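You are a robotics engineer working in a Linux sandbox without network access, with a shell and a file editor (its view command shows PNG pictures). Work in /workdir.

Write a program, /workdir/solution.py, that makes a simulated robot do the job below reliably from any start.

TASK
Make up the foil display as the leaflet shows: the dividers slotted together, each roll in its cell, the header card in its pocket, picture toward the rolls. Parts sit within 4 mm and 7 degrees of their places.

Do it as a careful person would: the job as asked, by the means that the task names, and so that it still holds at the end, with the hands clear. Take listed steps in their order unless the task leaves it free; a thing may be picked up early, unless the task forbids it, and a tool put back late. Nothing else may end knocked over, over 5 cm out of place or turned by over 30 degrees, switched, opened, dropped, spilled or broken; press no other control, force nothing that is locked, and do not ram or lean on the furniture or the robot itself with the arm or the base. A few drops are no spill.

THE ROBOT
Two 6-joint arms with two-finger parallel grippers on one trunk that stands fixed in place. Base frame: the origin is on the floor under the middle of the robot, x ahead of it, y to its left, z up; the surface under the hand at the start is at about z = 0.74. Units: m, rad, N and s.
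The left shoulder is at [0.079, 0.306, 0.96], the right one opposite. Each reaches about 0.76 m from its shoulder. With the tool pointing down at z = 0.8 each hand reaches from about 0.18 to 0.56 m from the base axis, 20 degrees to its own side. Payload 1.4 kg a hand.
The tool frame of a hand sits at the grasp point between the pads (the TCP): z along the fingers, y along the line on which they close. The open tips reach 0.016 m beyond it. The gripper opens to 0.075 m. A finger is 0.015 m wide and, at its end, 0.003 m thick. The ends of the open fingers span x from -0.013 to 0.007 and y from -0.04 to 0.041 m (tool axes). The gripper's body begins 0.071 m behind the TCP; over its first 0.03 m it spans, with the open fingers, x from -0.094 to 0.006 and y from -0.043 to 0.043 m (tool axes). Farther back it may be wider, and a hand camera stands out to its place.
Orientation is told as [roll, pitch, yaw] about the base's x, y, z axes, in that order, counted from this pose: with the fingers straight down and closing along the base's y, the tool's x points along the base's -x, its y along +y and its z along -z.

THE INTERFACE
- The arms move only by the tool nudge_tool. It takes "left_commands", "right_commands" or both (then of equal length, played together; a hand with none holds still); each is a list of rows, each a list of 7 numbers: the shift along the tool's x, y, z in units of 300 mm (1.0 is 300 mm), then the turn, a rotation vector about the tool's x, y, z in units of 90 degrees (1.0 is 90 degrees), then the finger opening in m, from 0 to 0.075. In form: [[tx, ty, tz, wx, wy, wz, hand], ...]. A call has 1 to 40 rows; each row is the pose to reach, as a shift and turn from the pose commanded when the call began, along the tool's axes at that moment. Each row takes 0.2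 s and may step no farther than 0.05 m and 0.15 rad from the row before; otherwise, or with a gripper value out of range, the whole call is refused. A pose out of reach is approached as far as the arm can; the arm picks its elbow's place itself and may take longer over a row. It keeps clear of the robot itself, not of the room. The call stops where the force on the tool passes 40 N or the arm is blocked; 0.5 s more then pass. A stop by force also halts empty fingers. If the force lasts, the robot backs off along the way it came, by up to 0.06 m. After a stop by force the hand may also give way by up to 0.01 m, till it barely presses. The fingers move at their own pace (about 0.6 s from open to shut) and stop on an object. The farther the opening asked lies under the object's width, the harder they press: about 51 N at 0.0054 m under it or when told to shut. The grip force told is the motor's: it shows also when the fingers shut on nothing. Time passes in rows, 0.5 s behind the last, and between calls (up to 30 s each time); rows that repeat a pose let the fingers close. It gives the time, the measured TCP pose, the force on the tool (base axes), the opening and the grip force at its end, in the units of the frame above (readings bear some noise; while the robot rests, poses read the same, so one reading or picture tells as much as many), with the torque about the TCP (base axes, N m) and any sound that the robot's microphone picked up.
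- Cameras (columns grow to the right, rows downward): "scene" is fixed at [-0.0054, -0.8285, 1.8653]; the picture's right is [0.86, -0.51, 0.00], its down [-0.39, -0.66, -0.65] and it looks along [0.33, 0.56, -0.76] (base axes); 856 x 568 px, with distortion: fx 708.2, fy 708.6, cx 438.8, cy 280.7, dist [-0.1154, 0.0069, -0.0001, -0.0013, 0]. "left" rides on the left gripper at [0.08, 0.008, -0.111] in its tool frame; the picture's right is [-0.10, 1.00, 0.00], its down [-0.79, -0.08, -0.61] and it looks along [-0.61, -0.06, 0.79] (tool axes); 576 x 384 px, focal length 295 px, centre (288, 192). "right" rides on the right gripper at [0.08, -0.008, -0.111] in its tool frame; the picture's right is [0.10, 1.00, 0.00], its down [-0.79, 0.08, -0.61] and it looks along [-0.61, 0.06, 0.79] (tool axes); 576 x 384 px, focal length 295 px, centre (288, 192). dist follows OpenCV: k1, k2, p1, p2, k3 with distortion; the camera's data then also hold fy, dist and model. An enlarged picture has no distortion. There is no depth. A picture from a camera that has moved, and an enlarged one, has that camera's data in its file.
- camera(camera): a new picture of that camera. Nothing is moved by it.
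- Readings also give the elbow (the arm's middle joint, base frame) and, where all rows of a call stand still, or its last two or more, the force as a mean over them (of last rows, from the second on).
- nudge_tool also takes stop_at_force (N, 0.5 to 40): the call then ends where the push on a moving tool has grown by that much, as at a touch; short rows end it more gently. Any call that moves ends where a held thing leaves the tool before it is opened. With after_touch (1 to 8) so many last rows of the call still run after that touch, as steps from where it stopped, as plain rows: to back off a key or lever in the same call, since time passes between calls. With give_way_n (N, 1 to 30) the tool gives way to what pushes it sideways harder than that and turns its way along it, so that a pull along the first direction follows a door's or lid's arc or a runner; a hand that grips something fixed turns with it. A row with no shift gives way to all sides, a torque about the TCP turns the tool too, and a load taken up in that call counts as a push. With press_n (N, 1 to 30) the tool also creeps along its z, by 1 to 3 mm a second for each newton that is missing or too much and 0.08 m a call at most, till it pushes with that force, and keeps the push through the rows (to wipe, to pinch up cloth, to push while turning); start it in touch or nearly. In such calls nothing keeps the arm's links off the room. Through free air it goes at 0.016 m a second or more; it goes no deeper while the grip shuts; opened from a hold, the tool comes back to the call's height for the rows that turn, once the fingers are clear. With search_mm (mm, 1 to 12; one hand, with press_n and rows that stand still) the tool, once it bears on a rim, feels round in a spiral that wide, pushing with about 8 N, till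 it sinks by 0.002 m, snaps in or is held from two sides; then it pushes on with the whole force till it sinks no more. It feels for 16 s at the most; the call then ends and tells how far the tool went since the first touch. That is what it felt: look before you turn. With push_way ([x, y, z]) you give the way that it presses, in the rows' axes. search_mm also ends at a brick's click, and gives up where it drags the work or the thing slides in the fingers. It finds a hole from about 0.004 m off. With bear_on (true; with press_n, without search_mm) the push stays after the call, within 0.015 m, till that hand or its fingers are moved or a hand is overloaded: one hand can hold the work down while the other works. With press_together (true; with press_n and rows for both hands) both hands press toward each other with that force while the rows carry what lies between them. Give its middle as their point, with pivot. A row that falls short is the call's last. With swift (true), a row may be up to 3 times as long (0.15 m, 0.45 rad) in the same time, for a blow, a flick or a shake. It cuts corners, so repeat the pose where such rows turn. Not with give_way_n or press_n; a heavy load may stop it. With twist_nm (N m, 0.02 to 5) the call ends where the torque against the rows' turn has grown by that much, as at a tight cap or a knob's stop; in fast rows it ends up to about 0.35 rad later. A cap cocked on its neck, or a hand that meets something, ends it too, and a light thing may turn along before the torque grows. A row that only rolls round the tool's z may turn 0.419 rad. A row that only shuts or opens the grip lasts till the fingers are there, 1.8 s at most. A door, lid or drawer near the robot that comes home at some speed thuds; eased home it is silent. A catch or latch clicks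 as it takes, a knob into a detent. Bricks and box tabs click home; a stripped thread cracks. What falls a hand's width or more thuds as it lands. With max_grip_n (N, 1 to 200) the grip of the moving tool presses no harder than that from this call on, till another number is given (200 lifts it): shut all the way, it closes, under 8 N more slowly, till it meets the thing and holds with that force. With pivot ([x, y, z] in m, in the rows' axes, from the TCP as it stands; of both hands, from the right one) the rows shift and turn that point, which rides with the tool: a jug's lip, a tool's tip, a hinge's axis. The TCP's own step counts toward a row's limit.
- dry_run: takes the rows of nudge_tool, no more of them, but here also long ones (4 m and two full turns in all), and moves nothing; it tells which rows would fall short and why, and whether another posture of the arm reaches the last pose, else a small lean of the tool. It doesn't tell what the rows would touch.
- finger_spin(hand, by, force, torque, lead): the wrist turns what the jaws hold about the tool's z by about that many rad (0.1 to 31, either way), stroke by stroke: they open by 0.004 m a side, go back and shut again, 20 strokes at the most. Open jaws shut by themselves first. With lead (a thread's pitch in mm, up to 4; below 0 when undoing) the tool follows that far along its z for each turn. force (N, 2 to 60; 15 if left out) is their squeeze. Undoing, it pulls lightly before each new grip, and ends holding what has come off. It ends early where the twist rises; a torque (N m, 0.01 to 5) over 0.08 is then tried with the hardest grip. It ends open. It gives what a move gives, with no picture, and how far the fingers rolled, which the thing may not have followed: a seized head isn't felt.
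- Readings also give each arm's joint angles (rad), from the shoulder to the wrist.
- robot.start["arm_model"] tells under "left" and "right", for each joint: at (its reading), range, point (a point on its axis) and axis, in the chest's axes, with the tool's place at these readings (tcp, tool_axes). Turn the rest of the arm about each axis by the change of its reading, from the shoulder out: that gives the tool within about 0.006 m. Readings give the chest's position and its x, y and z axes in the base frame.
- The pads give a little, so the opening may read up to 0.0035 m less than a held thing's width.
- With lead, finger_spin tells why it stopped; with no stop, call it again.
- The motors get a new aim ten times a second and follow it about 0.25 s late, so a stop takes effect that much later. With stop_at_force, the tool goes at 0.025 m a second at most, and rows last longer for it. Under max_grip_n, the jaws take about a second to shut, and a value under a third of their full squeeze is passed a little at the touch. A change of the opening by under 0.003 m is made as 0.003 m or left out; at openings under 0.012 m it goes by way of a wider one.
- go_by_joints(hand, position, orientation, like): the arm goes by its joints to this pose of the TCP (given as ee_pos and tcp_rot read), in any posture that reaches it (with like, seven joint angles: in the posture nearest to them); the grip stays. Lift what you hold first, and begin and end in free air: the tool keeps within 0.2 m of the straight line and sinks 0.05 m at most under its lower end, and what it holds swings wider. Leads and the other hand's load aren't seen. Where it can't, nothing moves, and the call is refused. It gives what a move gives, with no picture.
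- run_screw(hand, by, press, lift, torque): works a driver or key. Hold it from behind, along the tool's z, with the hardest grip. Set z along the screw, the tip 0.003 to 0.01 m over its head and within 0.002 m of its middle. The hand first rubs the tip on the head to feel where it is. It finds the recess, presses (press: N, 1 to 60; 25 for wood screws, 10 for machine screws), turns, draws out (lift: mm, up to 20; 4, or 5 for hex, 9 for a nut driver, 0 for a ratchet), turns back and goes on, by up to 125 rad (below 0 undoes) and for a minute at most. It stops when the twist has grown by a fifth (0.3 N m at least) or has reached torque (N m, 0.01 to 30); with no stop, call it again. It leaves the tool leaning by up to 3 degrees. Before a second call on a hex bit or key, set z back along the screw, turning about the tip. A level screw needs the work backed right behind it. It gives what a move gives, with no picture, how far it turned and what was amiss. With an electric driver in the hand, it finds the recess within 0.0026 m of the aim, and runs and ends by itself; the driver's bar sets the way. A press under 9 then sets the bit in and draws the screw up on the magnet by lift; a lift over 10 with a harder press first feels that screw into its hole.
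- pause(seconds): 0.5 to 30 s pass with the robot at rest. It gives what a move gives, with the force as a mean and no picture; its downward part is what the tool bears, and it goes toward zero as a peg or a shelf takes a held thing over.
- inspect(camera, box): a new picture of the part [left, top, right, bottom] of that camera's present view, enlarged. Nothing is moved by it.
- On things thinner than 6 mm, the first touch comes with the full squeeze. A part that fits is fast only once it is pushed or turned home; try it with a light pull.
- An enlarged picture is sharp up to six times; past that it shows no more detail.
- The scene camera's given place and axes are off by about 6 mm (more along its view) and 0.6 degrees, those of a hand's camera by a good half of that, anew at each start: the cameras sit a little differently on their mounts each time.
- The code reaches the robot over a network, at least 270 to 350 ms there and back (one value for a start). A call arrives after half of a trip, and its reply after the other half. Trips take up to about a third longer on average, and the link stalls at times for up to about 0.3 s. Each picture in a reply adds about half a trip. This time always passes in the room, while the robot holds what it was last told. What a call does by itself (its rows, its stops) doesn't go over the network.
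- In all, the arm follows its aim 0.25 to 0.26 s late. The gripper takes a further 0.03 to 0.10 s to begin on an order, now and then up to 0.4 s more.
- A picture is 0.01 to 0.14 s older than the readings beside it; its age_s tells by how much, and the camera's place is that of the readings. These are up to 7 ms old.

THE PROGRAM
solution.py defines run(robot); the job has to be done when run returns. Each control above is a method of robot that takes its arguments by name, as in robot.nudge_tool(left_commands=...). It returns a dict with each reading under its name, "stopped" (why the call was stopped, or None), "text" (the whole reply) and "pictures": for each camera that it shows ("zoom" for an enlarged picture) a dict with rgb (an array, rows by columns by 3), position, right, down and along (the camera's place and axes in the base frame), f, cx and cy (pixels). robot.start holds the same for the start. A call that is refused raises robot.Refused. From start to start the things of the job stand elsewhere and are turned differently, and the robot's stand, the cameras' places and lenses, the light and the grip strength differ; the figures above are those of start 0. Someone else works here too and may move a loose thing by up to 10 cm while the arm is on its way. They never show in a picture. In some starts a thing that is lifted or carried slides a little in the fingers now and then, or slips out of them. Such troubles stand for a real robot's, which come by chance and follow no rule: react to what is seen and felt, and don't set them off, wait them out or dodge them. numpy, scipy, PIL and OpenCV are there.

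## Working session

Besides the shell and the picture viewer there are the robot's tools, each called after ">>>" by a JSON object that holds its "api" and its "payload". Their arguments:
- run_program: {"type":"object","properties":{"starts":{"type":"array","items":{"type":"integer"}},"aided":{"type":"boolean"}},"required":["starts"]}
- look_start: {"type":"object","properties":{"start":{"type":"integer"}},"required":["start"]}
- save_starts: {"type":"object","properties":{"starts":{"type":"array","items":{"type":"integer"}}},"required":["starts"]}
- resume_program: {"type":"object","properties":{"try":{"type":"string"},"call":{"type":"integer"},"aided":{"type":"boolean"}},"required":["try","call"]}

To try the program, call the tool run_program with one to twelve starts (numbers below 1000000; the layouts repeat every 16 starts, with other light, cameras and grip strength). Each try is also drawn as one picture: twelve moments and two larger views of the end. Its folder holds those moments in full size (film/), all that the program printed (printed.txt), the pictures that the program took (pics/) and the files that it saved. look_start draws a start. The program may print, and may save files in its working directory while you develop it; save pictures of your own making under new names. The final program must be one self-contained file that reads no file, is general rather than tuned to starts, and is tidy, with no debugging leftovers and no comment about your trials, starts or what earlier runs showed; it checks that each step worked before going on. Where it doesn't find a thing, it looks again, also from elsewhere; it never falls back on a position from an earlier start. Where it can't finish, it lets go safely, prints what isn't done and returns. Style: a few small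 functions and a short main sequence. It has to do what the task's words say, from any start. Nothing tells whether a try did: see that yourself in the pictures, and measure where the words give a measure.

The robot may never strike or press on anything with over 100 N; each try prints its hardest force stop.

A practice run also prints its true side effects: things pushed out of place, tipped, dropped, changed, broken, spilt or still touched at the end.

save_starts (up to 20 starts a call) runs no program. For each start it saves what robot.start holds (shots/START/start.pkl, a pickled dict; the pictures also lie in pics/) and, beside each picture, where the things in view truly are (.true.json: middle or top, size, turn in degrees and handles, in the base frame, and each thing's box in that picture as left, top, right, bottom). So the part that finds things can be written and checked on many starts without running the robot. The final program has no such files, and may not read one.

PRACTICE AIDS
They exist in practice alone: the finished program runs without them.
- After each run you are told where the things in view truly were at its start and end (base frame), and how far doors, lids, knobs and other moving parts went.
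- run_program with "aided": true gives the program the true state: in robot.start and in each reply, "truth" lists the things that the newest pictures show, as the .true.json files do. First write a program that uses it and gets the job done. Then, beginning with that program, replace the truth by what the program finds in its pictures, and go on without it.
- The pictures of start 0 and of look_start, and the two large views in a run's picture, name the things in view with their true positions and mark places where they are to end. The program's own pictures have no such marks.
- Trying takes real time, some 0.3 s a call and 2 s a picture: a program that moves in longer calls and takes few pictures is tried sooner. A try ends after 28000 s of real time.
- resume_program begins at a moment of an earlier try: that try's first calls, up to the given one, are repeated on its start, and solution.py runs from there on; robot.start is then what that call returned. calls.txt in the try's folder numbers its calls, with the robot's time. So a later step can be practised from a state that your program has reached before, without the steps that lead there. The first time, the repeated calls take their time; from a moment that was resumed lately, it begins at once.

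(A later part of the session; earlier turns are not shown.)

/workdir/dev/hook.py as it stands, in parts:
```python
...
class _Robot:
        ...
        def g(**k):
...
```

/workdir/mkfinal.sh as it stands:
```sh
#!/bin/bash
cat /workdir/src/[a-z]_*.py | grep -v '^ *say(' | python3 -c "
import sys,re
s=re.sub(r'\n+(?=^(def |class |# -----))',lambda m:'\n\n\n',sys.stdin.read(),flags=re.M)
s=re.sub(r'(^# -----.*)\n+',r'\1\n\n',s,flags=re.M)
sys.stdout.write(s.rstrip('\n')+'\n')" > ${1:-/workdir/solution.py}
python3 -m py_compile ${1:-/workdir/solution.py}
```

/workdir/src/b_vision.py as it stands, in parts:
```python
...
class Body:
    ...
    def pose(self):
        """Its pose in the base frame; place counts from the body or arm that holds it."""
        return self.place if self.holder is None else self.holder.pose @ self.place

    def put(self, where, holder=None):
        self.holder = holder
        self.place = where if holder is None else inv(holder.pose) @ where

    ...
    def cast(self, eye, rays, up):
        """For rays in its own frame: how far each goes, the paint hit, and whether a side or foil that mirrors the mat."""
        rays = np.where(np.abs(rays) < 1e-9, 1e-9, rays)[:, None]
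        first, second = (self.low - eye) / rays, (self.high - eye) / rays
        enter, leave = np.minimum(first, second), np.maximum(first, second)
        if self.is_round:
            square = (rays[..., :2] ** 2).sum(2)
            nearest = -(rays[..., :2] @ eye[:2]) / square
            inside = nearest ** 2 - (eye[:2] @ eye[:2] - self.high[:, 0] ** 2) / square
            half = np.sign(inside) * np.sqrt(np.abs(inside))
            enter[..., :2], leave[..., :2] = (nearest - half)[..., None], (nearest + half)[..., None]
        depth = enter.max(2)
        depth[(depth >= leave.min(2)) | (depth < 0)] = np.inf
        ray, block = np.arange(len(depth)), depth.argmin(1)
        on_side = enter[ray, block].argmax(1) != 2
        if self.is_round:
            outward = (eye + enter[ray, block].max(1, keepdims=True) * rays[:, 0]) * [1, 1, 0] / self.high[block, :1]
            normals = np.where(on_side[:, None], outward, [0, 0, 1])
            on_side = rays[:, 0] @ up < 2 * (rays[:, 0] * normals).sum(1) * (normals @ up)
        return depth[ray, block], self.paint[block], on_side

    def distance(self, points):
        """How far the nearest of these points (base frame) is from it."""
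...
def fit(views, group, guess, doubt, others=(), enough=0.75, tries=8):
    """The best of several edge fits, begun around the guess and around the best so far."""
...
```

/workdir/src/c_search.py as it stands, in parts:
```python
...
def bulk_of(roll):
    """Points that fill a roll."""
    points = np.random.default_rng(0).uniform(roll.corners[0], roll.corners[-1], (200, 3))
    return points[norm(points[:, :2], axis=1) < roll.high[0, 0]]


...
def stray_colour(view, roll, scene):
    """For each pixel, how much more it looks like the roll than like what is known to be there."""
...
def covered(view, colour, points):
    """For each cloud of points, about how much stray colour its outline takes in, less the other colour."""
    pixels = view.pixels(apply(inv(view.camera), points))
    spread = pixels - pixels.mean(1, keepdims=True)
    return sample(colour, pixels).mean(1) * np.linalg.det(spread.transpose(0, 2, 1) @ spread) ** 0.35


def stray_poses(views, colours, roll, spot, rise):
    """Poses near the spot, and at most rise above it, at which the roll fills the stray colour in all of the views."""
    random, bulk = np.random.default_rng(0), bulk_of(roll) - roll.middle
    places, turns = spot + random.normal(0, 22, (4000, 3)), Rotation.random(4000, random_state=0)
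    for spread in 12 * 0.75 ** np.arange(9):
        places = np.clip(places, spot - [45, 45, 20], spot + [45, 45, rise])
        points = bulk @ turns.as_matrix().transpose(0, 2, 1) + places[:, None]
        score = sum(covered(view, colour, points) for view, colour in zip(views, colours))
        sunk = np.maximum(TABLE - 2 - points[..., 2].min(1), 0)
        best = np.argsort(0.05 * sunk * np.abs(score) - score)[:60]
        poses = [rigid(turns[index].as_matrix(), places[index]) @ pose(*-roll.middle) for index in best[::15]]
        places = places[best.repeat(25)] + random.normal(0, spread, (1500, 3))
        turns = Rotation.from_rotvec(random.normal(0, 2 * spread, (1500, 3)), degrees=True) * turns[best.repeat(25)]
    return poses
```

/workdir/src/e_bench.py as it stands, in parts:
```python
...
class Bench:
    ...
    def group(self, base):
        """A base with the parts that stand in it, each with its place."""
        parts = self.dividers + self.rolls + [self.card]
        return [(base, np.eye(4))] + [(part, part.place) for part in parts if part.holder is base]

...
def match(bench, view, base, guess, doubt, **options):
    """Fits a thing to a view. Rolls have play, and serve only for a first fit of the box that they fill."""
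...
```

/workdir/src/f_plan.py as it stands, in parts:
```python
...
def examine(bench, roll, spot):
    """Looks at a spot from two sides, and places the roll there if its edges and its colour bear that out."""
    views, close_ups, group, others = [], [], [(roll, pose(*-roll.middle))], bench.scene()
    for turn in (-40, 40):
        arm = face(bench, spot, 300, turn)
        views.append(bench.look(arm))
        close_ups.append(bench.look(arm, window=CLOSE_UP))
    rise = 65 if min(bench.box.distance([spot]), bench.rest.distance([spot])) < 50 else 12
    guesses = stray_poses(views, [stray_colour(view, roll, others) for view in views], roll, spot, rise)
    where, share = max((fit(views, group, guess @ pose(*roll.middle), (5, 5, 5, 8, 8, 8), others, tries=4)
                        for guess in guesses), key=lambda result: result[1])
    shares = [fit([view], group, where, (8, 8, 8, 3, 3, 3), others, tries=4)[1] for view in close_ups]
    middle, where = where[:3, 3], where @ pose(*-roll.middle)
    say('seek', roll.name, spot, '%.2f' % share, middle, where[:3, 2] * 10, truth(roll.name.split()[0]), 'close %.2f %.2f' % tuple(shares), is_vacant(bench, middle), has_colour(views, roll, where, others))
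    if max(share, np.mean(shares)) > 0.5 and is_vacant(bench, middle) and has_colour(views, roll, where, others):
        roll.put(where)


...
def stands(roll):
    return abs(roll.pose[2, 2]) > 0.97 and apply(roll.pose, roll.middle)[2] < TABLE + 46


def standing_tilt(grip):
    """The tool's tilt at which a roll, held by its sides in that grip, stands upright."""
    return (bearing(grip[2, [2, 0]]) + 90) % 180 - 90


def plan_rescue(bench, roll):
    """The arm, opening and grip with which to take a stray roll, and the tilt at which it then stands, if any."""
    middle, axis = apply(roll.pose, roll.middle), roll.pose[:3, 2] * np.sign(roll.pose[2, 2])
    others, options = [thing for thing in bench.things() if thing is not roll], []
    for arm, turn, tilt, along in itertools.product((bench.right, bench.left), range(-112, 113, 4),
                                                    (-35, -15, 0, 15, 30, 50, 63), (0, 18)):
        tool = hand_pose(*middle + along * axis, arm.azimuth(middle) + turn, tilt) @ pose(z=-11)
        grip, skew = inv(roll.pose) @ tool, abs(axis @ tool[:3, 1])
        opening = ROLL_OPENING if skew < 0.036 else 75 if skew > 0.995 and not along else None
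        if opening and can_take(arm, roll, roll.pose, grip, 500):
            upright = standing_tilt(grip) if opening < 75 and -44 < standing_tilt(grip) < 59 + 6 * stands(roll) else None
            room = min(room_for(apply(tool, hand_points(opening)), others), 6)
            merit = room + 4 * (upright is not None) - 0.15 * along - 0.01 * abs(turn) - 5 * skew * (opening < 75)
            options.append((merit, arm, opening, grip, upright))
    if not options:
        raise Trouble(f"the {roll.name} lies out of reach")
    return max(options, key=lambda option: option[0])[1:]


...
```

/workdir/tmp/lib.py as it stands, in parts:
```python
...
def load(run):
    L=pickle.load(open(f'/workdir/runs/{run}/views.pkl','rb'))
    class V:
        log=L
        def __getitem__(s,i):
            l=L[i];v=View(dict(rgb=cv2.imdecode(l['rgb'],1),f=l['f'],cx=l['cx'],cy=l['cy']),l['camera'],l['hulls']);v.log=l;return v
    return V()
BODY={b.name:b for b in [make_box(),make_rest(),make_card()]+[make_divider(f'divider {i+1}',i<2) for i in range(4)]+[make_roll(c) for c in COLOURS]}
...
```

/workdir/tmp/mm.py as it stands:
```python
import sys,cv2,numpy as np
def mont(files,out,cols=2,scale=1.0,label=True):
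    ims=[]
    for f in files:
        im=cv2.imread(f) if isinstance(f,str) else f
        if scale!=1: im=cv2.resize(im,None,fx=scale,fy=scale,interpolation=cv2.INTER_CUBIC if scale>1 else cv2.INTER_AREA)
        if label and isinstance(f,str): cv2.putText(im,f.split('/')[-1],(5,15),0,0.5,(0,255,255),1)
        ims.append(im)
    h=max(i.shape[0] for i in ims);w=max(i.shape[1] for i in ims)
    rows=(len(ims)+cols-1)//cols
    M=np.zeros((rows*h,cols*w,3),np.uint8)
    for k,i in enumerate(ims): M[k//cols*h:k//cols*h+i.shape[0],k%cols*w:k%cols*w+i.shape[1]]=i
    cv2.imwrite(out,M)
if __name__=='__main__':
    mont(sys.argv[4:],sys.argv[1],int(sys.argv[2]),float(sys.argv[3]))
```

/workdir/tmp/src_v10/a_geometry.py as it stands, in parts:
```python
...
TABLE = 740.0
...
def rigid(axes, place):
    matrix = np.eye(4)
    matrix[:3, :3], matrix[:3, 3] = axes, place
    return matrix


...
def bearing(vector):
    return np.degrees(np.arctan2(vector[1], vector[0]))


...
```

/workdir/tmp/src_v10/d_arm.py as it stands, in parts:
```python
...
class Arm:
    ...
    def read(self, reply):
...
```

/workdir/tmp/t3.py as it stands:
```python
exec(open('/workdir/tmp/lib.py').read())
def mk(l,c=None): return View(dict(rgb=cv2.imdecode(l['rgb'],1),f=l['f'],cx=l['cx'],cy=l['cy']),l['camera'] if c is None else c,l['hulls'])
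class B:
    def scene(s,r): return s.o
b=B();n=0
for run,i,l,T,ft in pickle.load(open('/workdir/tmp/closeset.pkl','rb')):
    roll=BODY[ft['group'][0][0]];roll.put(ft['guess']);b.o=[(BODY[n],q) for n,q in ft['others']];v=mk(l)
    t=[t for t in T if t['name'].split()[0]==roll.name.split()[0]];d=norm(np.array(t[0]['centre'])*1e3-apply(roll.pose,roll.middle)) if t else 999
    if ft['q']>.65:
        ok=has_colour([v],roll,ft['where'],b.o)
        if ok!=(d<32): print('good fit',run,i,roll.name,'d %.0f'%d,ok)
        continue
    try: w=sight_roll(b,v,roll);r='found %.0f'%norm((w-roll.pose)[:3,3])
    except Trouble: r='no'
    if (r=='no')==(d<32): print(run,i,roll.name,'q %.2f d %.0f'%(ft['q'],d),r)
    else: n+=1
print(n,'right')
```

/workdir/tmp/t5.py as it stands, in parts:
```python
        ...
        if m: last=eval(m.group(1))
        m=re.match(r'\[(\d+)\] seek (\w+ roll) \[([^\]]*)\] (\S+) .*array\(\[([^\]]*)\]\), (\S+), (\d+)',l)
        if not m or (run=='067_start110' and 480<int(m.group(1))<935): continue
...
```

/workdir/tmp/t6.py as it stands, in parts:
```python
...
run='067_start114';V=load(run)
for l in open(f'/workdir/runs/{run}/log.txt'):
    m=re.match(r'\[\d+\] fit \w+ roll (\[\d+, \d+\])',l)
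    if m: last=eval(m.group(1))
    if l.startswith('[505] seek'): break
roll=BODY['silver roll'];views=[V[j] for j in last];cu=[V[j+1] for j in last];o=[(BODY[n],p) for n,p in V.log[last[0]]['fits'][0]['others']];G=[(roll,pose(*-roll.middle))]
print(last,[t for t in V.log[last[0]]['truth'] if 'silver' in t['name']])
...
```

```bash
cd /workdir; cat tmp/seekev2.py; head -20 tmp/o2.txt; wc -l tmp/o2.txt; cat tmp/lib.py
```

```text
exec(open('/workdir/tmp/lib.py').read())
C=pickle.load(open('/workdir/tmp/seekcases.pkl','rb'))
for run,name,spot,tc,yaw,tilt,vl,o in C:
    roll=BODY[name];o=[(BODY[n],p) for n,p in o if n!=name]
    views=[View(dict(rgb=cv2.imdecode(l['rgb'],1),f=l['f'],cx=l['cx'],cy=l['cy']),c,l['hulls']) for l,c in vl]
    [b.put(p) for b,p in o];rise=65 if min(b.distance([spot]) for b,p in o if b.name in('box','rest'))<50 else 12
    cols=[stray_colour(v,roll,o) for v in views];G=[(roll,pose(*-roll.middle))]
    w,sh=max((fit(views,G,g@pose(*roll.middle),(5,5,5,8,8,8),o,tries=4) for g in stray_poses(views,cols,roll,spot,rise)),key=lambda r:r[1])
    each=[fit([v],G,w,(5,5,5,2,2,2),o,tries=2)[1] for v in views]
    print(run,name[:6],'err %.0f'%norm(w[:3,3]-tc),'tilt %.0f/%d'%(np.degrees(np.arccos(abs(w[2,2]))),tilt),'z %.0f'%w[2,3],'joint %.2f'%sh,has_colour(views,roll,w@pose(*-roll.middle),o),flush=True)
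037_start21 blue r err 5 tilt 87/90 z 761 joint 0.82 True
037_start21 blue r err 7 tilt 89/90 z 762 joint 0.80 True
037_start24 black  err 8 tilt 88/90 z 760 joint 0.91 True
037_start25 purple err 5 tilt 89/90 z 763 joint 0.75 True
037_start25 purple err 4 tilt 89/90 z 762 joint 0.80 True
038_start21 blue r err 10 tilt 89/90 z 756 joint 0.82 True
038_start21 green  err 10 tilt 88/90 z 757 joint 0.68 True
038_start21 green  err 5 tilt 0/0 z 772 joint 0.83 True
038_start28 pink r err 1499 tilt 84/90 z 781 joint 0.34 True
038_start28 pink r err 1568 tilt 30/90 z 780 joint 0.32 True
038_start28 pink r err 1568 tilt 33/90 z 780 joint 0.33 True
038_start28 pink r err 1501 tilt 86/90 z 775 joint 0.33 True
038_start28 pink r err 1364 tilt 64/90 z 776 joint 0.38 True
038_start30 orange err 33 tilt 0/0 z 781 joint 0.64 True
038_start30 orange err 40 tilt 1/0 z 773 joint 0.86 True
039_start32 orange err 6 tilt 90/90 z 761 joint 0.94 True
040_start33 orange err 6 tilt 90/90 z 761 joint 0.96 True
040_start33 red ro err 6 tilt 90/90 z 759 joint 0.93 True
040_start33 red ro err 5 tilt 0/0 z 772 joint 0.98 True
040_start36 red ro err 7 tilt 0/0 z 773 joint 0.95 True
42 tmp/o2.txt
import sys,glob,pickle,time
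sys.path[:0]=['/workdir/tmp']
for f in sorted(glob.glob('/workdir/src/[a-y]_*.py')): exec(compile(open(f).read(),f,'exec'))
from mm import mont
np.set_printoptions(precision=2,suppress=True,linewidth=170)
def draw(view,group,where,others=(),scale=1.5,im=None):
    if im is None:
        im=cv2.resize(np.uint8(255*(view.rgb[:,:,::-1]/255*(.6+.4*view.free[...,None]))**.8),None,fx=scale,fy=scale,interpolation=cv2.INTER_CUBIC)
    P,uv,n,dc,sure=visible_edges(view,group,where,list(others))
    if len(P):
        off,ok=match_edges(view,uv,n,dc,3)
        for p,o,k,u in zip(uv,off,ok,sure):
            cv2.circle(im,tuple(np.int32(((p+.5)*scale-.5)*16)),16,(0,255,0) if k and abs(o)<1.2 else (255,0,255) if u else (255,150,0),-1,cv2.LINE_AA,4)
    return im
def true_pose(t): return pose(t['centre'][0]*1e3,t['centre'][1]*1e3,TABLE,t['yaw']+90)
def load(run):
    L=pickle.load(open(f'/workdir/runs/{run}/views.pkl','rb'))
    class V:
        log=L
        def __getitem__(s,i):
            l=L[i];v=View(dict(rgb=cv2.imdecode(l['rgb'],1),f=l['f'],cx=l['cx'],cy=l['cy']),l['camera'],l['hulls']);v.log=l;return v
    return V()
BODY={b.name:b for b in [make_box(),make_rest(),make_card()]+[make_divider(f'divider {i+1}',i<2) for i in range(4)]+[make_roll(c) for c in COLOURS]}
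def fitargs(V,i,k=-1):
    f=V.log[i]['fits'][k];vs=[]
    for j,c in f['views']:
        v=V[j];v.camera=c;vs.append(v)
    return vs,[(BODY[n],p) for n,p in f['group']],f['guess'],f['doubt'],[(BODY[n],p) for n,p in f['others']],f['where'],f['q']
def show(V,i,k=-1,scale=1.3):
    vs,g,guess,doubt,o,w,q=fitargs(V,i,k);ims=[]
    for v in vs:
        im=draw(v,g,w,o,scale);cv2.putText(im,'%d %s %.2f'%(i,g[0][0].name,q),(4,16),0,.55,(0,255,255),1);ims.append(im)
    return ims
```

```bash
cd /workdir; cp -r src tmp/src_v10b
python3 - <<'E'
import re
p='src/c_search.py';s=open(p).read()
old=s[s.index('def stray_poses'):]
new='''def stray_poses(views, colours, roll, spot, rise):
    """Poses of a roll's middle, near the spot and at most rise above it, at which it fills the stray colour."""
    random, bulk = np.random.default_rng(0), bulk_of(roll) - roll.middle
    places, turns = spot + random.normal(0, 22, (4000, 3)), Rotation.random(4000, random_state=0)
    for spread in 12 * 0.75 ** np.arange(9):
        places = np.clip(places, spot - [45, 45, 20], spot + [45, 45, rise])
        points = bulk @ turns.as_matrix().transpose(0, 2, 1) + places[:, None]
        score = sum(covered(view, colour, points) for view, colour in zip(views, colours))
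        sunk = np.maximum(TABLE - 2 - points[..., 2].min(1), 0)
        best = np.argsort(0.05 * sunk * np.abs(score) - score)[:60]
        poses = [rigid(turns[index].as_matrix(), places[index]) for index in best[::15]]
        places = places[best.repeat(25)] + random.normal(0, spread, (1500, 3))
        turns = Rotation.from_rotvec(random.normal(0, 2 * spread, (1500, 3)), degrees=True) * turns[best.repeat(25)]
    return poses


def fit_stray(views, roll, spot, others, may_lean):
    """The pose of a roll's middle that best fits its edges near the spot, and the share of them that fit."""
    colours = [stray_colour(view, roll, others) for view in views]
    guesses, doubt = stray_poses(views, colours, roll, spot, 65 if may_lean else 12), (5, 5, 5, 8, 8, 8)
    if not may_lean:
        lying = [pose(*guess[:2, 3], TABLE + 19, bearing(guess[:, 2]), 90) for guess in guesses]
        guesses, doubt = lying + [pose(*guesses[0][:2, 3], TABLE + 32)], (5, 5, 5, 8, 2, 2)
    return max((fit(views, [(roll, pose(*-roll.middle))], guess, doubt, others, tries=4) for guess in guesses),
               key=lambda result: result[1])
'''
s=s.replace(old,new);open(p,'w').write(s)
p='src/f_plan.py';s=open(p).read()
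old=s[s.index("    rise = 65 if min(bench.box"):s.index("    shares = [fit([view], group, where, (8")]
new='''    may_lean = min(bench.box.distance([spot]), bench.rest.distance([spot])) < 50
    where, share = fit_stray(views, roll, spot, others, may_lean)
'''
s=s.replace(old,new);open(p,'w').write(s)
p='src/b_vision.py';s=open(p).read()
s=s.replace('"""For rays in its own frame: how far each goes, the paint hit, and whether a side or foil that mirrors the mat."""','"""For rays in its own frame: how far each goes, the paint hit, and whether on a side (foil: facing down)."""')
open(p,'w').write(s)
p='tmp/t5.py';s=open(p).read()
s=s.replace("w,sh=max((fit(views,G,g@pose(*roll.middle),(5,5,5,8,8,8),o,tries=4) for g in stray_poses(views,cols,roll,spot,rise)),key=lambda r:r[1])","w,sh=fit_stray(views,roll,spot,o,rise>20)")
open(p,'w').write(s)
p='tmp/seekev2.py';s=open(p).read()
s=s.replace("w,sh=max((fit(views,G,g@pose(*roll.middle),(5,5,5,8,8,8),o,tries=4) for g in stray_poses(views,cols,roll,spot,rise)),key=lambda r:r[1])","w,sh=fit_stray(views,roll,spot,o,rise>20)").replace("cols=[stray_colour(v,roll,o) for v in views];","")
open(p,'w').write(s)
E
export OMP_NUM_THREADS=1 OPENBLAS_NUM_THREADS=1
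(time python3 tmp/t5.py > tmp/o1b.txt 2>&1) 2>&1 | grep real & python3 tmp/seekev2.py > tmp/o2b.txt 2>&1; wait; cat tmp/o1b.txt; paste -d'|' <(cut -c1-70 tmp/o2.txt) <(cut -c19-70 tmp/o2b.txt)
```

```text
real	1m33.254s
067_start114 486 silver spot 204 err 207 tilt 90/90 joint 0.10 (0.14) [0.11 0.15] True 12 137
067_start114 494 silver spot 121 err 125 tilt 90/90 joint 0.13 (0.03) [0.1  0.17] True 12 108
067_start114 505 silver spot 10 err 7 tilt 90/90 joint 0.32 (0.28) [0.23 0.23] True 12 40
067_start114 522 silver spot 361 err 345 tilt 1/90 joint 0.64 (0.67) [0.81 0.63] False 12 4
067_start114 670 orange spot 143 err 143 tilt 90/58 joint 0.77 (0.74) [0.97 0.92] False 12 58
067_start114 910 orange spot 39 err 3 tilt 52/52 joint 0.90 (0.90) [0.95 0.91] True 65 40
067_start114 1079 red ro spot 12 err 20 tilt 58/0 joint 0.26 (0.35) [0.25 0.27] True 65 20
067_start114 1111 red ro spot 55 err 29 tilt 63/0 joint 0.21 (0.31) [0.21 0.16] True 65 28
067_start114 1228 red ro spot 17 err 7 tilt 56/0 joint 0.45 (0.86) [0.55 0.42] True 65 7
067_start110 404 silver spot 885 err 895 tilt 90/0 joint 0.09 (0.04) [0.16 0.14] True 12 237
067_start110 414 silver spot 881 err 891 tilt 90/0 joint 0.08 (0.17) [0.14 0.1 ] True 12 83
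067_start110 427 silver spot 907 err 925 tilt 90/0 joint 0.13 (0.16) [0.17 0.2 ] True 12 342
067_start110 443 silver spot 878 err 883 tilt 90/0 joint 0.11 (0.08) [0.08 0.12] True 12 143
067_start110 464 silver spot 876 err 892 tilt 90/0 joint 0.10 (0.22) [0.17 0.1 ] True 12 80
067_start110 1002 orange spot 38 err 12 tilt 48/50 joint 0.64 (0.64) [0.94 0.91] True 65 85
067_start110 1246 pink r spot 38 err 7 tilt 78/101 joint 0.44 (0.32) [0.61 0.7 ] True 65 56
067_start110 1261 pink r spot 54 err 7 tilt 73/101 joint 0.43 (0.45) [0.31 0.55] True 65 43
067_start110 1414 purple spot 20 err 19 tilt 1/0 joint 0.75 (0.91) [0.98 0.94] True 12 91
067_start110 1579 blue r spot 33 err 7 tilt 56/59 joint 0.61 (0.66) [0.88 0.87] True 65 55
067_start110 1722 green  spot 24 err 14 tilt 89/90 joint 0.64 (0.65) [0.7  0.84] True 12 135
067_start110 1805 green  spot 14 err 11 tilt 89/90 joint 0.72 (0.83) [0.78 0.74] True 12 55
067_start110 1876 green  spot 14 err 13 tilt 89/90 joint 0.58 (0.77) [0.84 0.85] True 12 133
067_start110 1931 green  spot 22 err 13 tilt 90/90 joint 0.61 (0.80) [0.85 0.82] True 12 134
067_start110 1986 green  spot 19 err 14 tilt 89/90 joint 0.59 (0.85) [0.85 0.83] True 12 128
067_start103 317 gold r spot 8 err 6 tilt 90/90 joint 0.72 (0.74) [0.9  0.93] True 12 54
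067_start103 923 green  spot 12 err 7 tilt 89/90 joint 0.68 (0.75) [0.86 0.87] True 12 156
067_start103 1098 black  spot 30 err 4 tilt 89/90 joint 0.80 (0.69) [0.7  0.96] True 12 133
037_start21 blue r err 5 tilt 87/90 z 761 joint 0.82 True| err 5 tilt 89/90 z 761 joint 0.80 True
037_start21 blue r err 7 tilt 89/90 z 762 joint 0.80 True| err 6 tilt 89/90 z 761 joint 0.75 True
037_start24 black  err 8 tilt 88/90 z 760 joint 0.91 True| err 8 tilt 90/90 z 761 joint 0.82 True
037_start25 purple err 5 tilt 89/90 z 763 joint 0.75 True| err 5 tilt 89/90 z 762 joint 0.73 True
037_start25 purple err 4 tilt 89/90 z 762 joint 0.80 True| err 4 tilt 90/90 z 762 joint 0.75 True
038_start21 blue r err 10 tilt 89/90 z 756 joint 0.82 True| err 10 tilt 90/90 z 757 joint 0.80 True
038_start21 green  err 10 tilt 88/90 z 757 joint 0.68 True| err 10 tilt 90/90 z 757 joint 0.66 True
038_start21 green  err 5 tilt 0/0 z 772 joint 0.83 True| err 5 tilt 0/0 z 772 joint 0.81 True
038_start28 pink r err 1499 tilt 84/90 z 781 joint 0.34 True| err 1492 tilt 1/90 z 771 joint 0.28 True
038_start28 pink r err 1568 tilt 30/90 z 780 joint 0.32 True| err 1556 tilt 90/90 z 763 joint 0.21 True
038_start28 pink r err 1568 tilt 33/90 z 780 joint 0.33 True| err 1558 tilt 1/90 z 768 joint 0.22 True
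038_start28 pink r err 1501 tilt 86/90 z 775 joint 0.33 True| err 1493 tilt 0/90 z 772 joint 0.27 True
038_start28 pink r err 1364 tilt 64/90 z 776 joint 0.38 True| err 1364 tilt 64/90 z 776 joint 0.38 True
038_start30 orange err 33 tilt 0/0 z 781 joint 0.64 True| err 32 tilt 0/0 z 778 joint 0.58 True
038_start30 orange err 40 tilt 1/0 z 773 joint 0.86 True| err 40 tilt 0/0 z 773 joint 0.86 True
039_start32 orange err 6 tilt 90/90 z 761 joint 0.94 True| err 5 tilt 89/90 z 760 joint 0.86 True
040_start33 orange err 6 tilt 90/90 z 761 joint 0.96 True| err 5 tilt 89/90 z 760 joint 0.94 True
040_start33 red ro err 6 tilt 90/90 z 759 joint 0.93 True| err 5 tilt 89/90 z 759 joint 0.86 True
040_start33 red ro err 5 tilt 0/0 z 772 joint 0.98 True| err 5 tilt 0/0 z 772 joint 0.96 True
040_start36 red ro err 7 tilt 0/0 z 773 joint 0.95 True| err 6 tilt 0/0 z 772 joint 0.90 True
040_start36 red ro err 7 tilt 0/0 z 773 joint 0.97 True| err 7 tilt 0/0 z 772 joint 0.94 True
043_start33 purple err 5 tilt 89/90 z 760 joint 0.81 True| err 5 tilt 90/90 z 760 joint 0.80 True
043_start38 red ro err 6 tilt 0/0 z 774 joint 1.00 True| err 5 tilt 0/0 z 773 joint 0.97 True
044_start30 purple err 13 tilt 90/90 z 761 joint 0.97 True| err 13 tilt 90/90 z 761 joint 0.95 True
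044_start39 black  err 6 tilt 90/90 z 762 joint 0.66 True| err 6 tilt 89/90 z 761 joint 0.64 True
045_start49 blue r err 5 tilt 87/90 z 758 joint 0.85 True| err 5 tilt 90/90 z 757 joint 0.82 True
045_start50 green  err 8 tilt 90/90 z 759 joint 0.79 True| err 8 tilt 90/90 z 759 joint 0.76 True
045_start54 red ro err 6 tilt 0/0 z 775 joint 0.99 True| err 6 tilt 0/0 z 774 joint 0.96 True
045_start56 green  err 6 tilt 90/90 z 758 joint 0.76 True| err 6 tilt 90/90 z 758 joint 0.71 True
045_start56 green  err 7 tilt 89/90 z 758 joint 0.77 True| err 7 tilt 90/90 z 759 joint 0.77 True
045_start59 blue r err 1316 tilt 53/90 z 778 joint 0.11 True| err 1304 tilt 90/90 z 758 joint 0.13 True
045_start59 blue r err 1317 tilt 55/90 z 778 joint 0.11 True| err 1307 tilt 89/90 z 758 joint 0.14 True
045_start59 blue r err 1318 tilt 55/90 z 777 joint 0.08 True| err 1307 tilt 89/90 z 757 joint 0.13 True
045_start59 blue r err 1316 tilt 60/90 z 777 joint 0.07 True| err 1306 tilt 89/90 z 758 joint 0.13 True
045_start59 blue r err 1319 tilt 53/90 z 779 joint 0.08 True| err 1305 tilt 89/90 z 757 joint 0.14 True
045_start60 green  err 6 tilt 1/0 z 772 joint 0.70 True| err 6 tilt 1/0 z 773 joint 0.65 True
045_start62 pink r err 11 tilt 1/0 z 775 joint 0.86 True| err 11 tilt 1/0 z 775 joint 0.85 True
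047_start54 red ro err 6 tilt 0/0 z 774 joint 0.98 True| err 5 tilt 0/0 z 774 joint 0.94 True
047_start59 red ro err 5 tilt 89/90 z 758 joint 0.65 True| err 5 tilt 90/90 z 757 joint 0.59 True
051_start54 red ro err 6 tilt 0/0 z 774 joint 0.99 True| err 5 tilt 0/0 z 774 joint 0.97 True
051_start73 orange err 7 tilt 88/90 z 761 joint 0.77 True| err 7 tilt 89/90 z 761 joint 0.73 True
051_start78 green  err 18 tilt 0/0 z 778 joint 0.95 True| err 17 tilt 2/0 z 777 joint 0.77 True
```

```bash
cd /workdir; cat > tmp/t7.py <<'E'
exec(open('/workdir/tmp/lib.py').read())
import re
run='067_start114';V=load(run)
for l in open(f'/workdir/runs/{run}/log.txt'):
    m=re.match(r'\[\d+\] fit \w+ roll (\[\d+, \d+\])',l)
    if m: last=eval(m.group(1))
    if l.startswith('[505] seek'): break
spot=np.array(re.match(r'\[(\d+)\] seek (\w+ roll) \[([^\]]*)\]',l).group(3).split(),float)
roll=BODY['silver roll'];views=[V[j] for j in last];cu=[V[j+1] for j in last];o=[(BODY[n],p) for n,p in V.log[last[0]]['fits'][0]['others']];G=[(roll,pose(*-roll.middle))]
[b.put(p) for b,p in o]
cols=[stray_colour(v,roll,o) for v in views]
gs=stray_poses(views,cols,roll,spot,12)
for g in gs: print(g[:3,3],bearing(g[:,2])%180,g[2,2])
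for yaw in range(0,180,15):
    t=time.time();w,q=fit(views,G,pose(*gs[0][:2,3],759,yaw,90),(5,5,5,8,8,8),o,tries=2);print(yaw,w[:3,3],'%.0f %.2f'%(bearing(w[:,2])%180,q),'%.1fs'%(time.time()-t))
E
OMP_NUM_THREADS=1 python3 tmp/t7.py
```

```text
[641.32 -68.2  767.51] 61.94971842087244 0.37486233596930457
[639.78 -68.17 768.79] 58.59650319247298 0.403693615343054
[642.16 -69.4  766.32] 68.75001196651279 0.3403906947623977
[640.48 -69.06 768.18] 68.17191161247823 0.3274463365074494
0 [639.06 -64.01 760.09] 179 0.14 0.2s
15 [637.93 -65.74 759.99] 15 0.21 0.2s
30 [639.47 -66.54 760.38] 31 0.24 0.2s
45 [643.92 -70.95 761.24] 51 0.16 0.2s
60 [640.95 -69.58 763.13] 58 0.19 0.2s
75 [638.18 -71.42 759.85] 79 0.35 0.2s
90 [634.24 -69.57 759.75] 100 0.68 0.2s
105 [634.29 -69.44 759.72] 103 0.70 0.2s
120 [638.91 -68.03 760.18] 118 0.37 0.2s
135 [639.96 -66.58 759.98] 132 0.27 0.2s
150 [642.5  -66.6  760.84] 151 0.16 0.2s
165 [640.26 -62.71 759.44] 162 0.17 0.2s
```

```bash
cd /workdir
python3 - <<'E'
p='src/c_search.py';s=open(p).read()
old=s[s.index('    guesses, doubt = stray_poses'):]
new='''    likely = stray_poses(views, colours, roll, spot, 65 if may_lean else 12)
    lying = [pose(*likely[0][:2, 3], TABLE + 19, yaw, 90) for yaw in range(0, 180, 15)]
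    guesses = lying + [pose(*likely[0][:2, 3], TABLE + 32)] + likely * int(may_lean)
    return max((fit(views, [(roll, pose(*-roll.middle))], guess, (5, 5, 5, 8, 8, 8), others, tries=4)
                for guess in guesses), key=lambda result: result[1])
'''
s=s.replace(old,new);open(p,'w').write(s)
E
export OMP_NUM_THREADS=1 OPENBLAS_NUM_THREADS=1
(time python3 tmp/t5.py > tmp/o1b.txt 2>&1) 2>&1 | grep real & python3 tmp/seekev2.py > tmp/o2b.txt 2>&1; wait; cat tmp/o1b.txt; paste -d'|' <(cut -c1-70 tmp/o2.txt) <(cut -c19-70 tmp/o2b.txt) | awk -F'joint' '{print substr($1,1,48), $2 , $3}' | cut -c1-120
```

```text
real	3m12.864s
067_start114 486 silver spot 204 err 207 tilt 88/90 joint 0.26 (0.14) [0.23 0.29] True 12 138
067_start114 494 silver spot 121 err 125 tilt 89/90 joint 0.25 (0.03) [0.14 0.13] True 12 107
067_start114 505 silver spot 10 err 5 tilt 89/90 joint 0.70 (0.28) [0.79 0.55] True 12 43
067_start114 522 silver spot 361 err 355 tilt 83/90 joint 0.69 (0.67) [0.2  0.85] True 12 19
067_start114 670 orange spot 143 err 143 tilt 90/58 joint 0.77 (0.74) [0.97 0.92] False 12 58
067_start114 910 orange spot 39 err 3 tilt 52/52 joint 0.90 (0.90) [0.95 0.91] True 65 40
067_start114 1079 red ro spot 12 err 5 tilt 5/0 joint 0.45 (0.35) [0.47 0.62] True 65 5
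067_start114 1111 red ro spot 55 err 9 tilt 4/0 joint 0.46 (0.31) [0.88 0.84] True 65 7
067_start114 1228 red ro spot 17 err 2 tilt 3/0 joint 0.71 (0.86) [0.7  0.76] True 65 7
067_start110 404 silver spot 885 err 895 tilt 89/0 joint 0.15 (0.04) [0.13 0.12] True 12 238
067_start110 414 silver spot 881 err 889 tilt 83/0 joint 0.20 (0.17) [0.2  0.17] True 12 78
067_start110 427 silver spot 907 err 923 tilt 80/0 joint 0.45 (0.16) [0.2  0.46] True 12 345
067_start110 443 silver spot 878 err 886 tilt 86/0 joint 0.22 (0.08) [0.15 0.13] True 12 148
067_start110 464 silver spot 876 err 895 tilt 81/0 joint 0.12 (0.22) [0.21 0.09] True 12 85
067_start110 1002 orange spot 38 err 12 tilt 48/50 joint 0.64 (0.64) [0.94 0.91] True 65 85
067_start110 1246 pink r spot 38 err 7 tilt 78/101 joint 0.44 (0.32) [0.61 0.7 ] True 65 56
067_start110 1261 pink r spot 54 err 7 tilt 73/101 joint 0.43 (0.45) [0.31 0.55] True 65 43
067_start110 1414 purple spot 20 err 20 tilt 2/0 joint 0.90 (0.91) [0.98 0.94] True 12 91
067_start110 1579 blue r spot 33 err 7 tilt 56/59 joint 0.61 (0.66) [0.88 0.87] True 65 55
067_start110 1722 green  spot 24 err 14 tilt 89/90 joint 0.67 (0.65) [0.7  0.84] True 12 135
067_start110 1805 green  spot 14 err 11 tilt 90/90 joint 0.81 (0.83) [0.79 0.74] True 12 56
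067_start110 1876 green  spot 14 err 14 tilt 85/90 joint 0.75 (0.77) [0.72 0.78] True 12 133
067_start110 1931 green  spot 22 err 14 tilt 90/90 joint 0.76 (0.80) [0.84 0.82] True 12 134
067_start110 1986 green  spot 19 err 14 tilt 85/90 joint 0.76 (0.85) [0.78 0.77] True 12 128
067_start103 317 gold r spot 8 err 6 tilt 90/90 joint 0.73 (0.74) [0.89 0.93] True 12 54
067_start103 923 green  spot 12 err 8 tilt 89/90 joint 0.66 (0.75) [0.85 0.88] True 12 157
067_start103 1098 black  spot 30 err 4 tilt 89/90 joint 0.83 (0.69) [0.7  0.95] True 12 133
037_start21 blue r err 5 tilt 87/90 z 761   0.82 True| err 5 tilt 88/90 z 761   0.80 True
037_start21 blue r err 7 tilt 89/90 z 762   0.80 True| err 6 tilt 88/90 z 762   0.79 True
037_start24 black  err 8 tilt 88/90 z 760   0.91 True| err 8 tilt 88/90 z 760   0.93 True
037_start25 purple err 5 tilt 89/90 z 763   0.75 True| err 5 tilt 87/90 z 762   0.74 True
037_start25 purple err 4 tilt 89/90 z 762   0.80 True| err 4 tilt 90/90 z 762   0.79 True
038_start21 blue r err 10 tilt 89/90 z 756   0.82 True| err 10 tilt 89/90 z 757   0.79 True
038_start21 green  err 10 tilt 88/90 z 757   0.68 True| err 10 tilt 85/90 z 757   0.68 True
038_start21 green  err 5 tilt 0/0 z 772   0.83 True| err 5 tilt 0/0 z 772   0.79 True
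038_start28 pink r err 1499 tilt 84/90 z 781   0.34 True| err 1493 tilt 3/90 z 772   0.29 True
038_start28 pink r err 1568 tilt 30/90 z 780   0.32 True| err 1542 tilt 89/90 z 758   0.22 False
038_start28 pink r err 1568 tilt 33/90 z 780   0.33 True| err 1557 tilt 88/90 z 760   0.21 True
038_start28 pink r err 1501 tilt 86/90 z 775   0.33 True| err 1494 tilt 4/90 z 771   0.28 True
038_start28 pink r err 1364 tilt 64/90 z 776   0.38 True| err 1357 tilt 90/90 z 760   0.52 True
038_start30 orange err 33 tilt 0/0 z 781   0.64 True| err 33 tilt 1/0 z 778   0.62 True
038_start30 orange err 40 tilt 1/0 z 773   0.86 True| err 40 tilt 1/0 z 773   0.86 True
039_start32 orange err 6 tilt 90/90 z 761   0.94 True| err 5 tilt 90/90 z 761   0.94 True
040_start33 orange err 6 tilt 90/90 z 761   0.96 True| err 5 tilt 89/90 z 761   0.97 True
040_start33 red ro err 6 tilt 90/90 z 759   0.93 True| err 6 tilt 89/90 z 759   0.93 True
040_start33 red ro err 5 tilt 0/0 z 772   0.98 True| err 5 tilt 0/0 z 772   0.97 True
040_start36 red ro err 7 tilt 0/0 z 773   0.95 True| err 6 tilt 0/0 z 773   0.94 True
040_start36 red ro err 7 tilt 0/0 z 773   0.97 True| err 7 tilt 0/0 z 773   0.95 True
043_start33 purple err 5 tilt 89/90 z 760   0.81 True| err 5 tilt 89/90 z 760   0.81 True
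043_start38 red ro err 6 tilt 0/0 z 774   1.00 True| err 6 tilt 0/0 z 774   0.99 True
044_start30 purple err 13 tilt 90/90 z 761   0.97 True| err 13 tilt 89/90 z 761   0.94 True
044_start39 black  err 6 tilt 90/90 z 762   0.66 True| err 6 tilt 88/90 z 761   0.68 True
045_start49 blue r err 5 tilt 87/90 z 758   0.85 True| err 5 tilt 87/90 z 758   0.86 True
045_start50 green  err 8 tilt 90/90 z 759   0.79 True| err 8 tilt 90/90 z 759   0.76 True
045_start54 red ro err 6 tilt 0/0 z 775   0.99 True| err 6 tilt 0/0 z 775   1.00 True
045_start56 green  err 6 tilt 90/90 z 758   0.76 True| err 6 tilt 90/90 z 758   0.76 True
045_start56 green  err 7 tilt 89/90 z 758   0.77 True| err 7 tilt 89/90 z 758   0.77 True
045_start59 blue r err 1316 tilt 53/90 z 778   0.11 True| err 1304 tilt 83/90 z 758   0.14 True
045_start59 blue r err 1317 tilt 55/90 z 778   0.11 True| err 1305 tilt 83/90 z 758   0.14 True
045_start59 blue r err 1318 tilt 55/90 z 777   0.08 True| err 1307 tilt 90/90 z 758   0.13 True
045_start59 blue r err 1316 tilt 60/90 z 777   0.07 True| err 1306 tilt 89/90 z 758   0.13 True
045_start59 blue r err 1319 tilt 53/90 z 779   0.08 True| err 1306 tilt 89/90 z 757   0.14 True
045_start60 green  err 6 tilt 1/0 z 772   0.70 True| err 6 tilt 1/0 z 773   0.65 True
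045_start62 pink r err 11 tilt 1/0 z 775   0.86 True| err 11 tilt 1/0 z 775   0.85 True
047_start54 red ro err 6 tilt 0/0 z 774   0.98 True| err 6 tilt 0/0 z 774   0.98 True
047_start59 red ro err 5 tilt 89/90 z 758   0.65 True| err 5 tilt 89/90 z 758   0.64 True
051_start54 red ro err 6 tilt 0/0 z 774   0.99 True| err 6 tilt 0/0 z 774   0.99 True
051_start73 orange err 7 tilt 88/90 z 761   0.77 True| err 7 tilt 88/90 z 761   0.78 True
051_start78 green  err 18 tilt 0/0 z 778   0.95 True| err 18 tilt 1/0 z 778   0.95 True
```

```bash
cd /workdir
sed -i 's/if max(share, np.mean(shares)) > 0.5 and is_vacant/if np.mean([share] + shares) > 0.5 and is_vacant/' src/f_plan.py
sed -i 's/w=sight_roll(b,v,roll);/w=sight_roll(b,v,roll,(7,7,4,1.5,1.5,2));/' tmp/t3.py
export OMP_NUM_THREADS=1 OPENBLAS_NUM_THREADS=1
time python3 tmp/t3.py; awk 'length>120' src/* | grep -v 'say('; sed -n '/^def examine/,/^def seek/p' src/f_plan.py
```

```text
good fit 038_start30 96 gold roll d 33 True
038_start30 135 orange roll q 0.26 d 39 found 12
038_start30 159 orange roll q 0.23 d 38 found 11
038_start30 173 orange roll q 0.28 d 40 found 13
038_start30 184 orange roll q 0.22 d 38 found 11
067_start110 553 green roll q 0.17 d 41 found 26
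067_start110 603 black roll q 0.14 d 58 found 51
067_start114 192 orange roll q 0.00 d 7 no
067_start114 314 red roll q 0.00 d 5 no
067_start114 386 pink roll q 0.02 d 62 found 61
41 right
            upright = standing_tilt(grip) if opening < 75 and -44 < standing_tilt(grip) < 59 + 6 * stands(roll) else None
def examine(bench, roll, spot):
    """Looks at a spot from two sides, and places the roll there if its edges and its colour bear that out."""
    views, close_ups, group, others = [], [], [(roll, pose(*-roll.middle))], bench.scene()
    for turn in (-40, 40):
        arm = face(bench, spot, 300, turn)
        views.append(bench.look(arm))
        close_ups.append(bench.look(arm, window=CLOSE_UP))
    may_lean = min(bench.box.distance([spot]), bench.rest.distance([spot])) < 50
    where, share = fit_stray(views, roll, spot, others, may_lean)
    shares = [fit([view], group, where, (8, 8, 8, 3, 3, 3), others, tries=4)[1] for view in close_ups]
    middle, where = where[:3, 3], where @ pose(*-roll.middle)
    say('seek', roll.name, spot, '%.2f' % share, middle, where[:3, 2] * 10, truth(roll.name.split()[0]), 'close %.2f %.2f' % tuple(shares), is_vacant(bench, middle), has_colour(views, roll, where, others))
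    if np.mean([share] + shares) > 0.5 and is_vacant(bench, middle) and has_colour(views, roll, where, others):
        roll.put(where)


def seek(bench, roll, near):
real	1m27.527s
user	1m24.353s
sys	0m0.913s
```

```bash
cd /workdir
python3 - <<'E'
p='src/f_plan.py';s=open(p).read()
s=s.replace("""            upright = standing_tilt(grip) if opening < 75 and -44 < standing_tilt(grip) < 59 + 6 * stands(roll) else None
""","""            can_stand = opening < 75 and -44 < standing_tilt(grip) < 59 + 6 * stands(roll)
""").replace("merit = room + 4 * (upright is not None) - 0.15","merit = room + 4 * can_stand - 0.15").replace("options.append((merit, arm, opening, grip, upright))","options.append((merit, arm, opening, grip, standing_tilt(grip) if can_stand else None))")
open(p,'w').write(s)
E
sed -n '/^def plan_rescue/,/^def plan_set_down/p' src/f_plan.py; awk 'length>120' src/* | grep -v 'say('; ./mkfinal.sh tmp/final_try.py; python3 -c "exec(open('tmp/final_try.py').read());print('ok')"; ./mk.sh dev/x32.py; cd tmp; python3 -c "exec(open('../solution.py').read());print('ok')"
```

```text
def plan_rescue(bench, roll):
    """The arm, opening and grip with which to take a stray roll, and the tilt at which it then stands, if any."""
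    middle, axis = apply(roll.pose, roll.middle), roll.pose[:3, 2] * np.sign(roll.pose[2, 2])
    others, options = [thing for thing in bench.things() if thing is not roll], []
    for arm, turn, tilt, along in itertools.product((bench.right, bench.left), range(-112, 113, 4),
                                                    (-35, -15, 0, 15, 30, 50, 63), (0, 18)):
        tool = hand_pose(*middle + along * axis, arm.azimuth(middle) + turn, tilt) @ pose(z=-11)
        grip, skew = inv(roll.pose) @ tool, abs(axis @ tool[:3, 1])
        opening = ROLL_OPENING if skew < 0.036 else 75 if skew > 0.995 and not along else None
        if opening and can_take(arm, roll, roll.pose, grip, 500):
            can_stand = opening < 75 and -44 < standing_tilt(grip) < 59 + 6 * stands(roll)
            room = min(room_for(apply(tool, hand_points(opening)), others), 6)
            merit = room + 4 * can_stand - 0.15 * along - 0.01 * abs(turn) - 5 * skew * (opening < 75)
            options.append((merit, arm, opening, grip, standing_tilt(grip) if can_stand else None))
    if not options:
        raise Trouble(f"the {roll.name} lies out of reach")
    return max(options, key=lambda option: option[0])[1:]


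def plan_set_down(bench, arm, roll, grip, upright):
ok
ok
```

>>> {"api": "run_program", "payload": {"starts": [114,110], "aided": true}}

```text
start 114: the program ran to its end; ended at 2622 s after 1435 calls; force stops 0; side effects: none; picture: runs/068_start114/film.png
truly, at the start (base frame, m): display box middle [0.492, -0.02, 0.762], turned -126.0 degrees; slotted divider middle [0.465, 0.206, 0.766], turned -98.0 degrees; slotted divider middle [0.509, 0.2, 0.766], turned -98.0 degrees; slotted divider middle [0.554, 0.193, 0.766], turned -98.0 degrees; slotted divider middle [0.598, 0.187, 0.766], turned -98.0 degrees; header card middle [0.64, 0.181, 0.821], turned -98.0 degrees; gold foil roll middle [0.519, -0.313, 0.772], turned -112.0 degrees; silver foil roll middle [0.355, -0.126, 0.772], turned -119.0 degrees; orange foil roll middle [0.616, -0.237, 0.772], turned -83.0 degrees; red foil roll middle [0.328, -0.201, 0.772], turned -96.0 degrees; pink foil roll middle [0.666, -0.041, 0.772], turned -101.0 degrees; purple foil roll middle [0.423, -0.161, 0.772], turned -110.0 degrees; blue foil roll middle [0.384, -0.243, 0.772], turned -95.0 degrees; green foil roll middle [0.594, -0.331, 0.772], turned -54.0 degrees; black foil roll middle [0.643, -0.138, 0.772], turned -58.0 degrees; small letter t block middle [0.42, 0.54, 0.752], turned -98.0 degrees
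truly, at the end (base frame, m): display box middle [0.412, 0.03, 0.762], turned -87.0 degrees; slotted divider middle [0.429, 0.032, 0.764], turned -87.0 degrees; slotted divider middle [0.387, 0.029, 0.764], turned -87.0 degrees; slotted divider middle [0.41, 0.009, 0.764], turned 3.0 degrees; slotted divider middle [0.407, 0.051, 0.764], turned 3.0 degrees; header card middle [0.512, 0.2, 0.821], turned -99.0 degrees; gold foil roll middle [0.45, 0.076, 0.776], turned -94.0 degrees; silver foil roll middle [0.449, 0.033, 0.776], turned 63.0 degrees; orange foil roll middle [0.454, -0.009, 0.776], turned -19.0 degrees; red foil roll middle [0.405, 0.072, 0.776], turned -98.0 degrees; pink foil roll middle [0.408, 0.029, 0.776], turned -110.0 degrees; purple foil roll middle [0.412, -0.011, 0.776], turned -111.0 degrees; blue foil roll middle [0.362, 0.07, 0.776], turned -59.0 degrees; green foil roll middle [0.366, 0.029, 0.776], turned 31.0 degrees; black foil roll middle [0.366, -0.015, 0.776], turned -27.0 degrees; slotted rest middle [0.422, 0.214, 0.749], turned -99.0 degrees
Trying again: let go on purpose.
Trying again: let go on purpose.
Trying again: the silver roll is not where it was.
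Trying again: the orange roll is not where it was.
Trying again: the red roll is not where it was.
Trying again: the pink roll is not where it was.
Trying again: let go on purpose.
Trying again: the purple roll is not where it was.
Trying again: the blue roll is not where it was.
Trying again: the green roll is not where it was.
Trying again: let go on purpose.

start 110: the program ran to its end; ended at 3818 s after 2300 calls; force stops 2, the hardest at 49 N; side effects: display blue on the floor; picture: runs/068_start110/film.png
truly, at the start (base frame, m): display box middle [0.578, 0.012, 0.762], turned -117.0 degrees; slotted divider middle [0.418, 0.285, 0.766], turned -119.0 degrees; slotted divider middle [0.458, 0.263, 0.766], turned -119.0 degrees; slotted divider middle [0.497, 0.241, 0.766], turned -119.0 degrees; slotted divider middle [0.536, 0.22, 0.766], turned -119.0 degrees; header card middle [0.574, 0.199, 0.821], turned -119.0 degrees; gold foil roll middle [0.532, -0.343, 0.772], turned -117.0 degrees; silver foil roll middle [0.367, -0.155, 0.772], turned -114.0 degrees; orange foil roll middle [0.705, -0.119, 0.772], turned -86.0 degrees; red foil roll middle [0.365, -0.244, 0.772], turned -95.0 degrees; pink foil roll middle [0.645, -0.141, 0.772], turned -74.0 degrees; purple foil roll middle [0.609, -0.244, 0.772], turned -91.0 degrees; blue foil roll middle [0.47, -0.252, 0.772], turned -62.0 degrees; green foil roll middle [0.672, -0.286, 0.772], turned -96.0 degrees; black foil roll middle [0.518, -0.175, 0.772], turned -105.0 degrees; small letter t block middle [0.42, 0.54, 0.752], turned -98.0 degrees
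truly, at the end (base frame, m): display box middle [0.38, 0.114, 0.762], turned -88.0 degrees; slotted divider middle [0.398, 0.115, 0.764], turned 92.0 degrees; slotted divider middle [0.354, 0.114, 0.764], turned 92.0 degrees; slotted divider middle [0.377, 0.094, 0.764], turned 2.0 degrees; slotted divider middle [0.375, 0.135, 0.764], turned 2.0 degrees; header card middle [0.545, 0.218, 0.821], turned -119.0 degrees; gold foil roll middle [0.418, 0.159, 0.776], turned 103.0 degrees; silver foil roll middle [0.42, 0.115, 0.776], turned -112.0 degrees; orange foil roll middle [0.421, 0.072, 0.776], turned -57.0 degrees; red foil roll middle [0.373, 0.158, 0.776], turned -65.0 degrees; pink foil roll middle [0.377, 0.116, 0.776], turned 42.0 degrees; purple foil roll middle [0.38, 0.075, 0.776], turned 47.0 degrees; green foil roll middle [0.333, 0.112, 0.776], turned -62.0 degrees; black foil roll middle [0.336, 0.073, 0.8], turned -53.0 degrees; slotted rest middle [0.465, 0.261, 0.749], turned -119.0 degrees; small letter t block middle [0.42, 0.54, 0.752], turned -98.0 degrees
Trying again: something slipped from the right hand.
Trying again: the gold roll is not where it was.
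Trying again: the silver roll is not where it was.
Trying again: the red roll is not where it was.
Trying again: the pink roll is not where it was.
Trying again: let go on purpose.
Trying again: something slipped from the right hand.
Trying again: let go on purpose.
Trying again: the blue roll is not to be seen.
Trying again: the blue roll is not to be seen.
Trying again: the blue roll is not to be seen.
Trying again: the blue roll is not to be seen.
Trying again: the blue roll is not to be seen.
Trying again: the blue roll is not to be seen.
Trying again: the blue roll is not to be seen.
GAVE UP the blue roll could not be put in
Trying again: let go on purpose.
Trying again: the black roll is not where it was.
Trying again: the black roll is not where it was.
Trying again: the black roll is not where it was.
Trying again: the fingers do not get round the black roll.
Trying again: the black roll is not where it was.
Trying again: the fingers do not get round the black roll.
Trying again: the black roll is not where it was.
GAVE UP the black roll could not be put in
```

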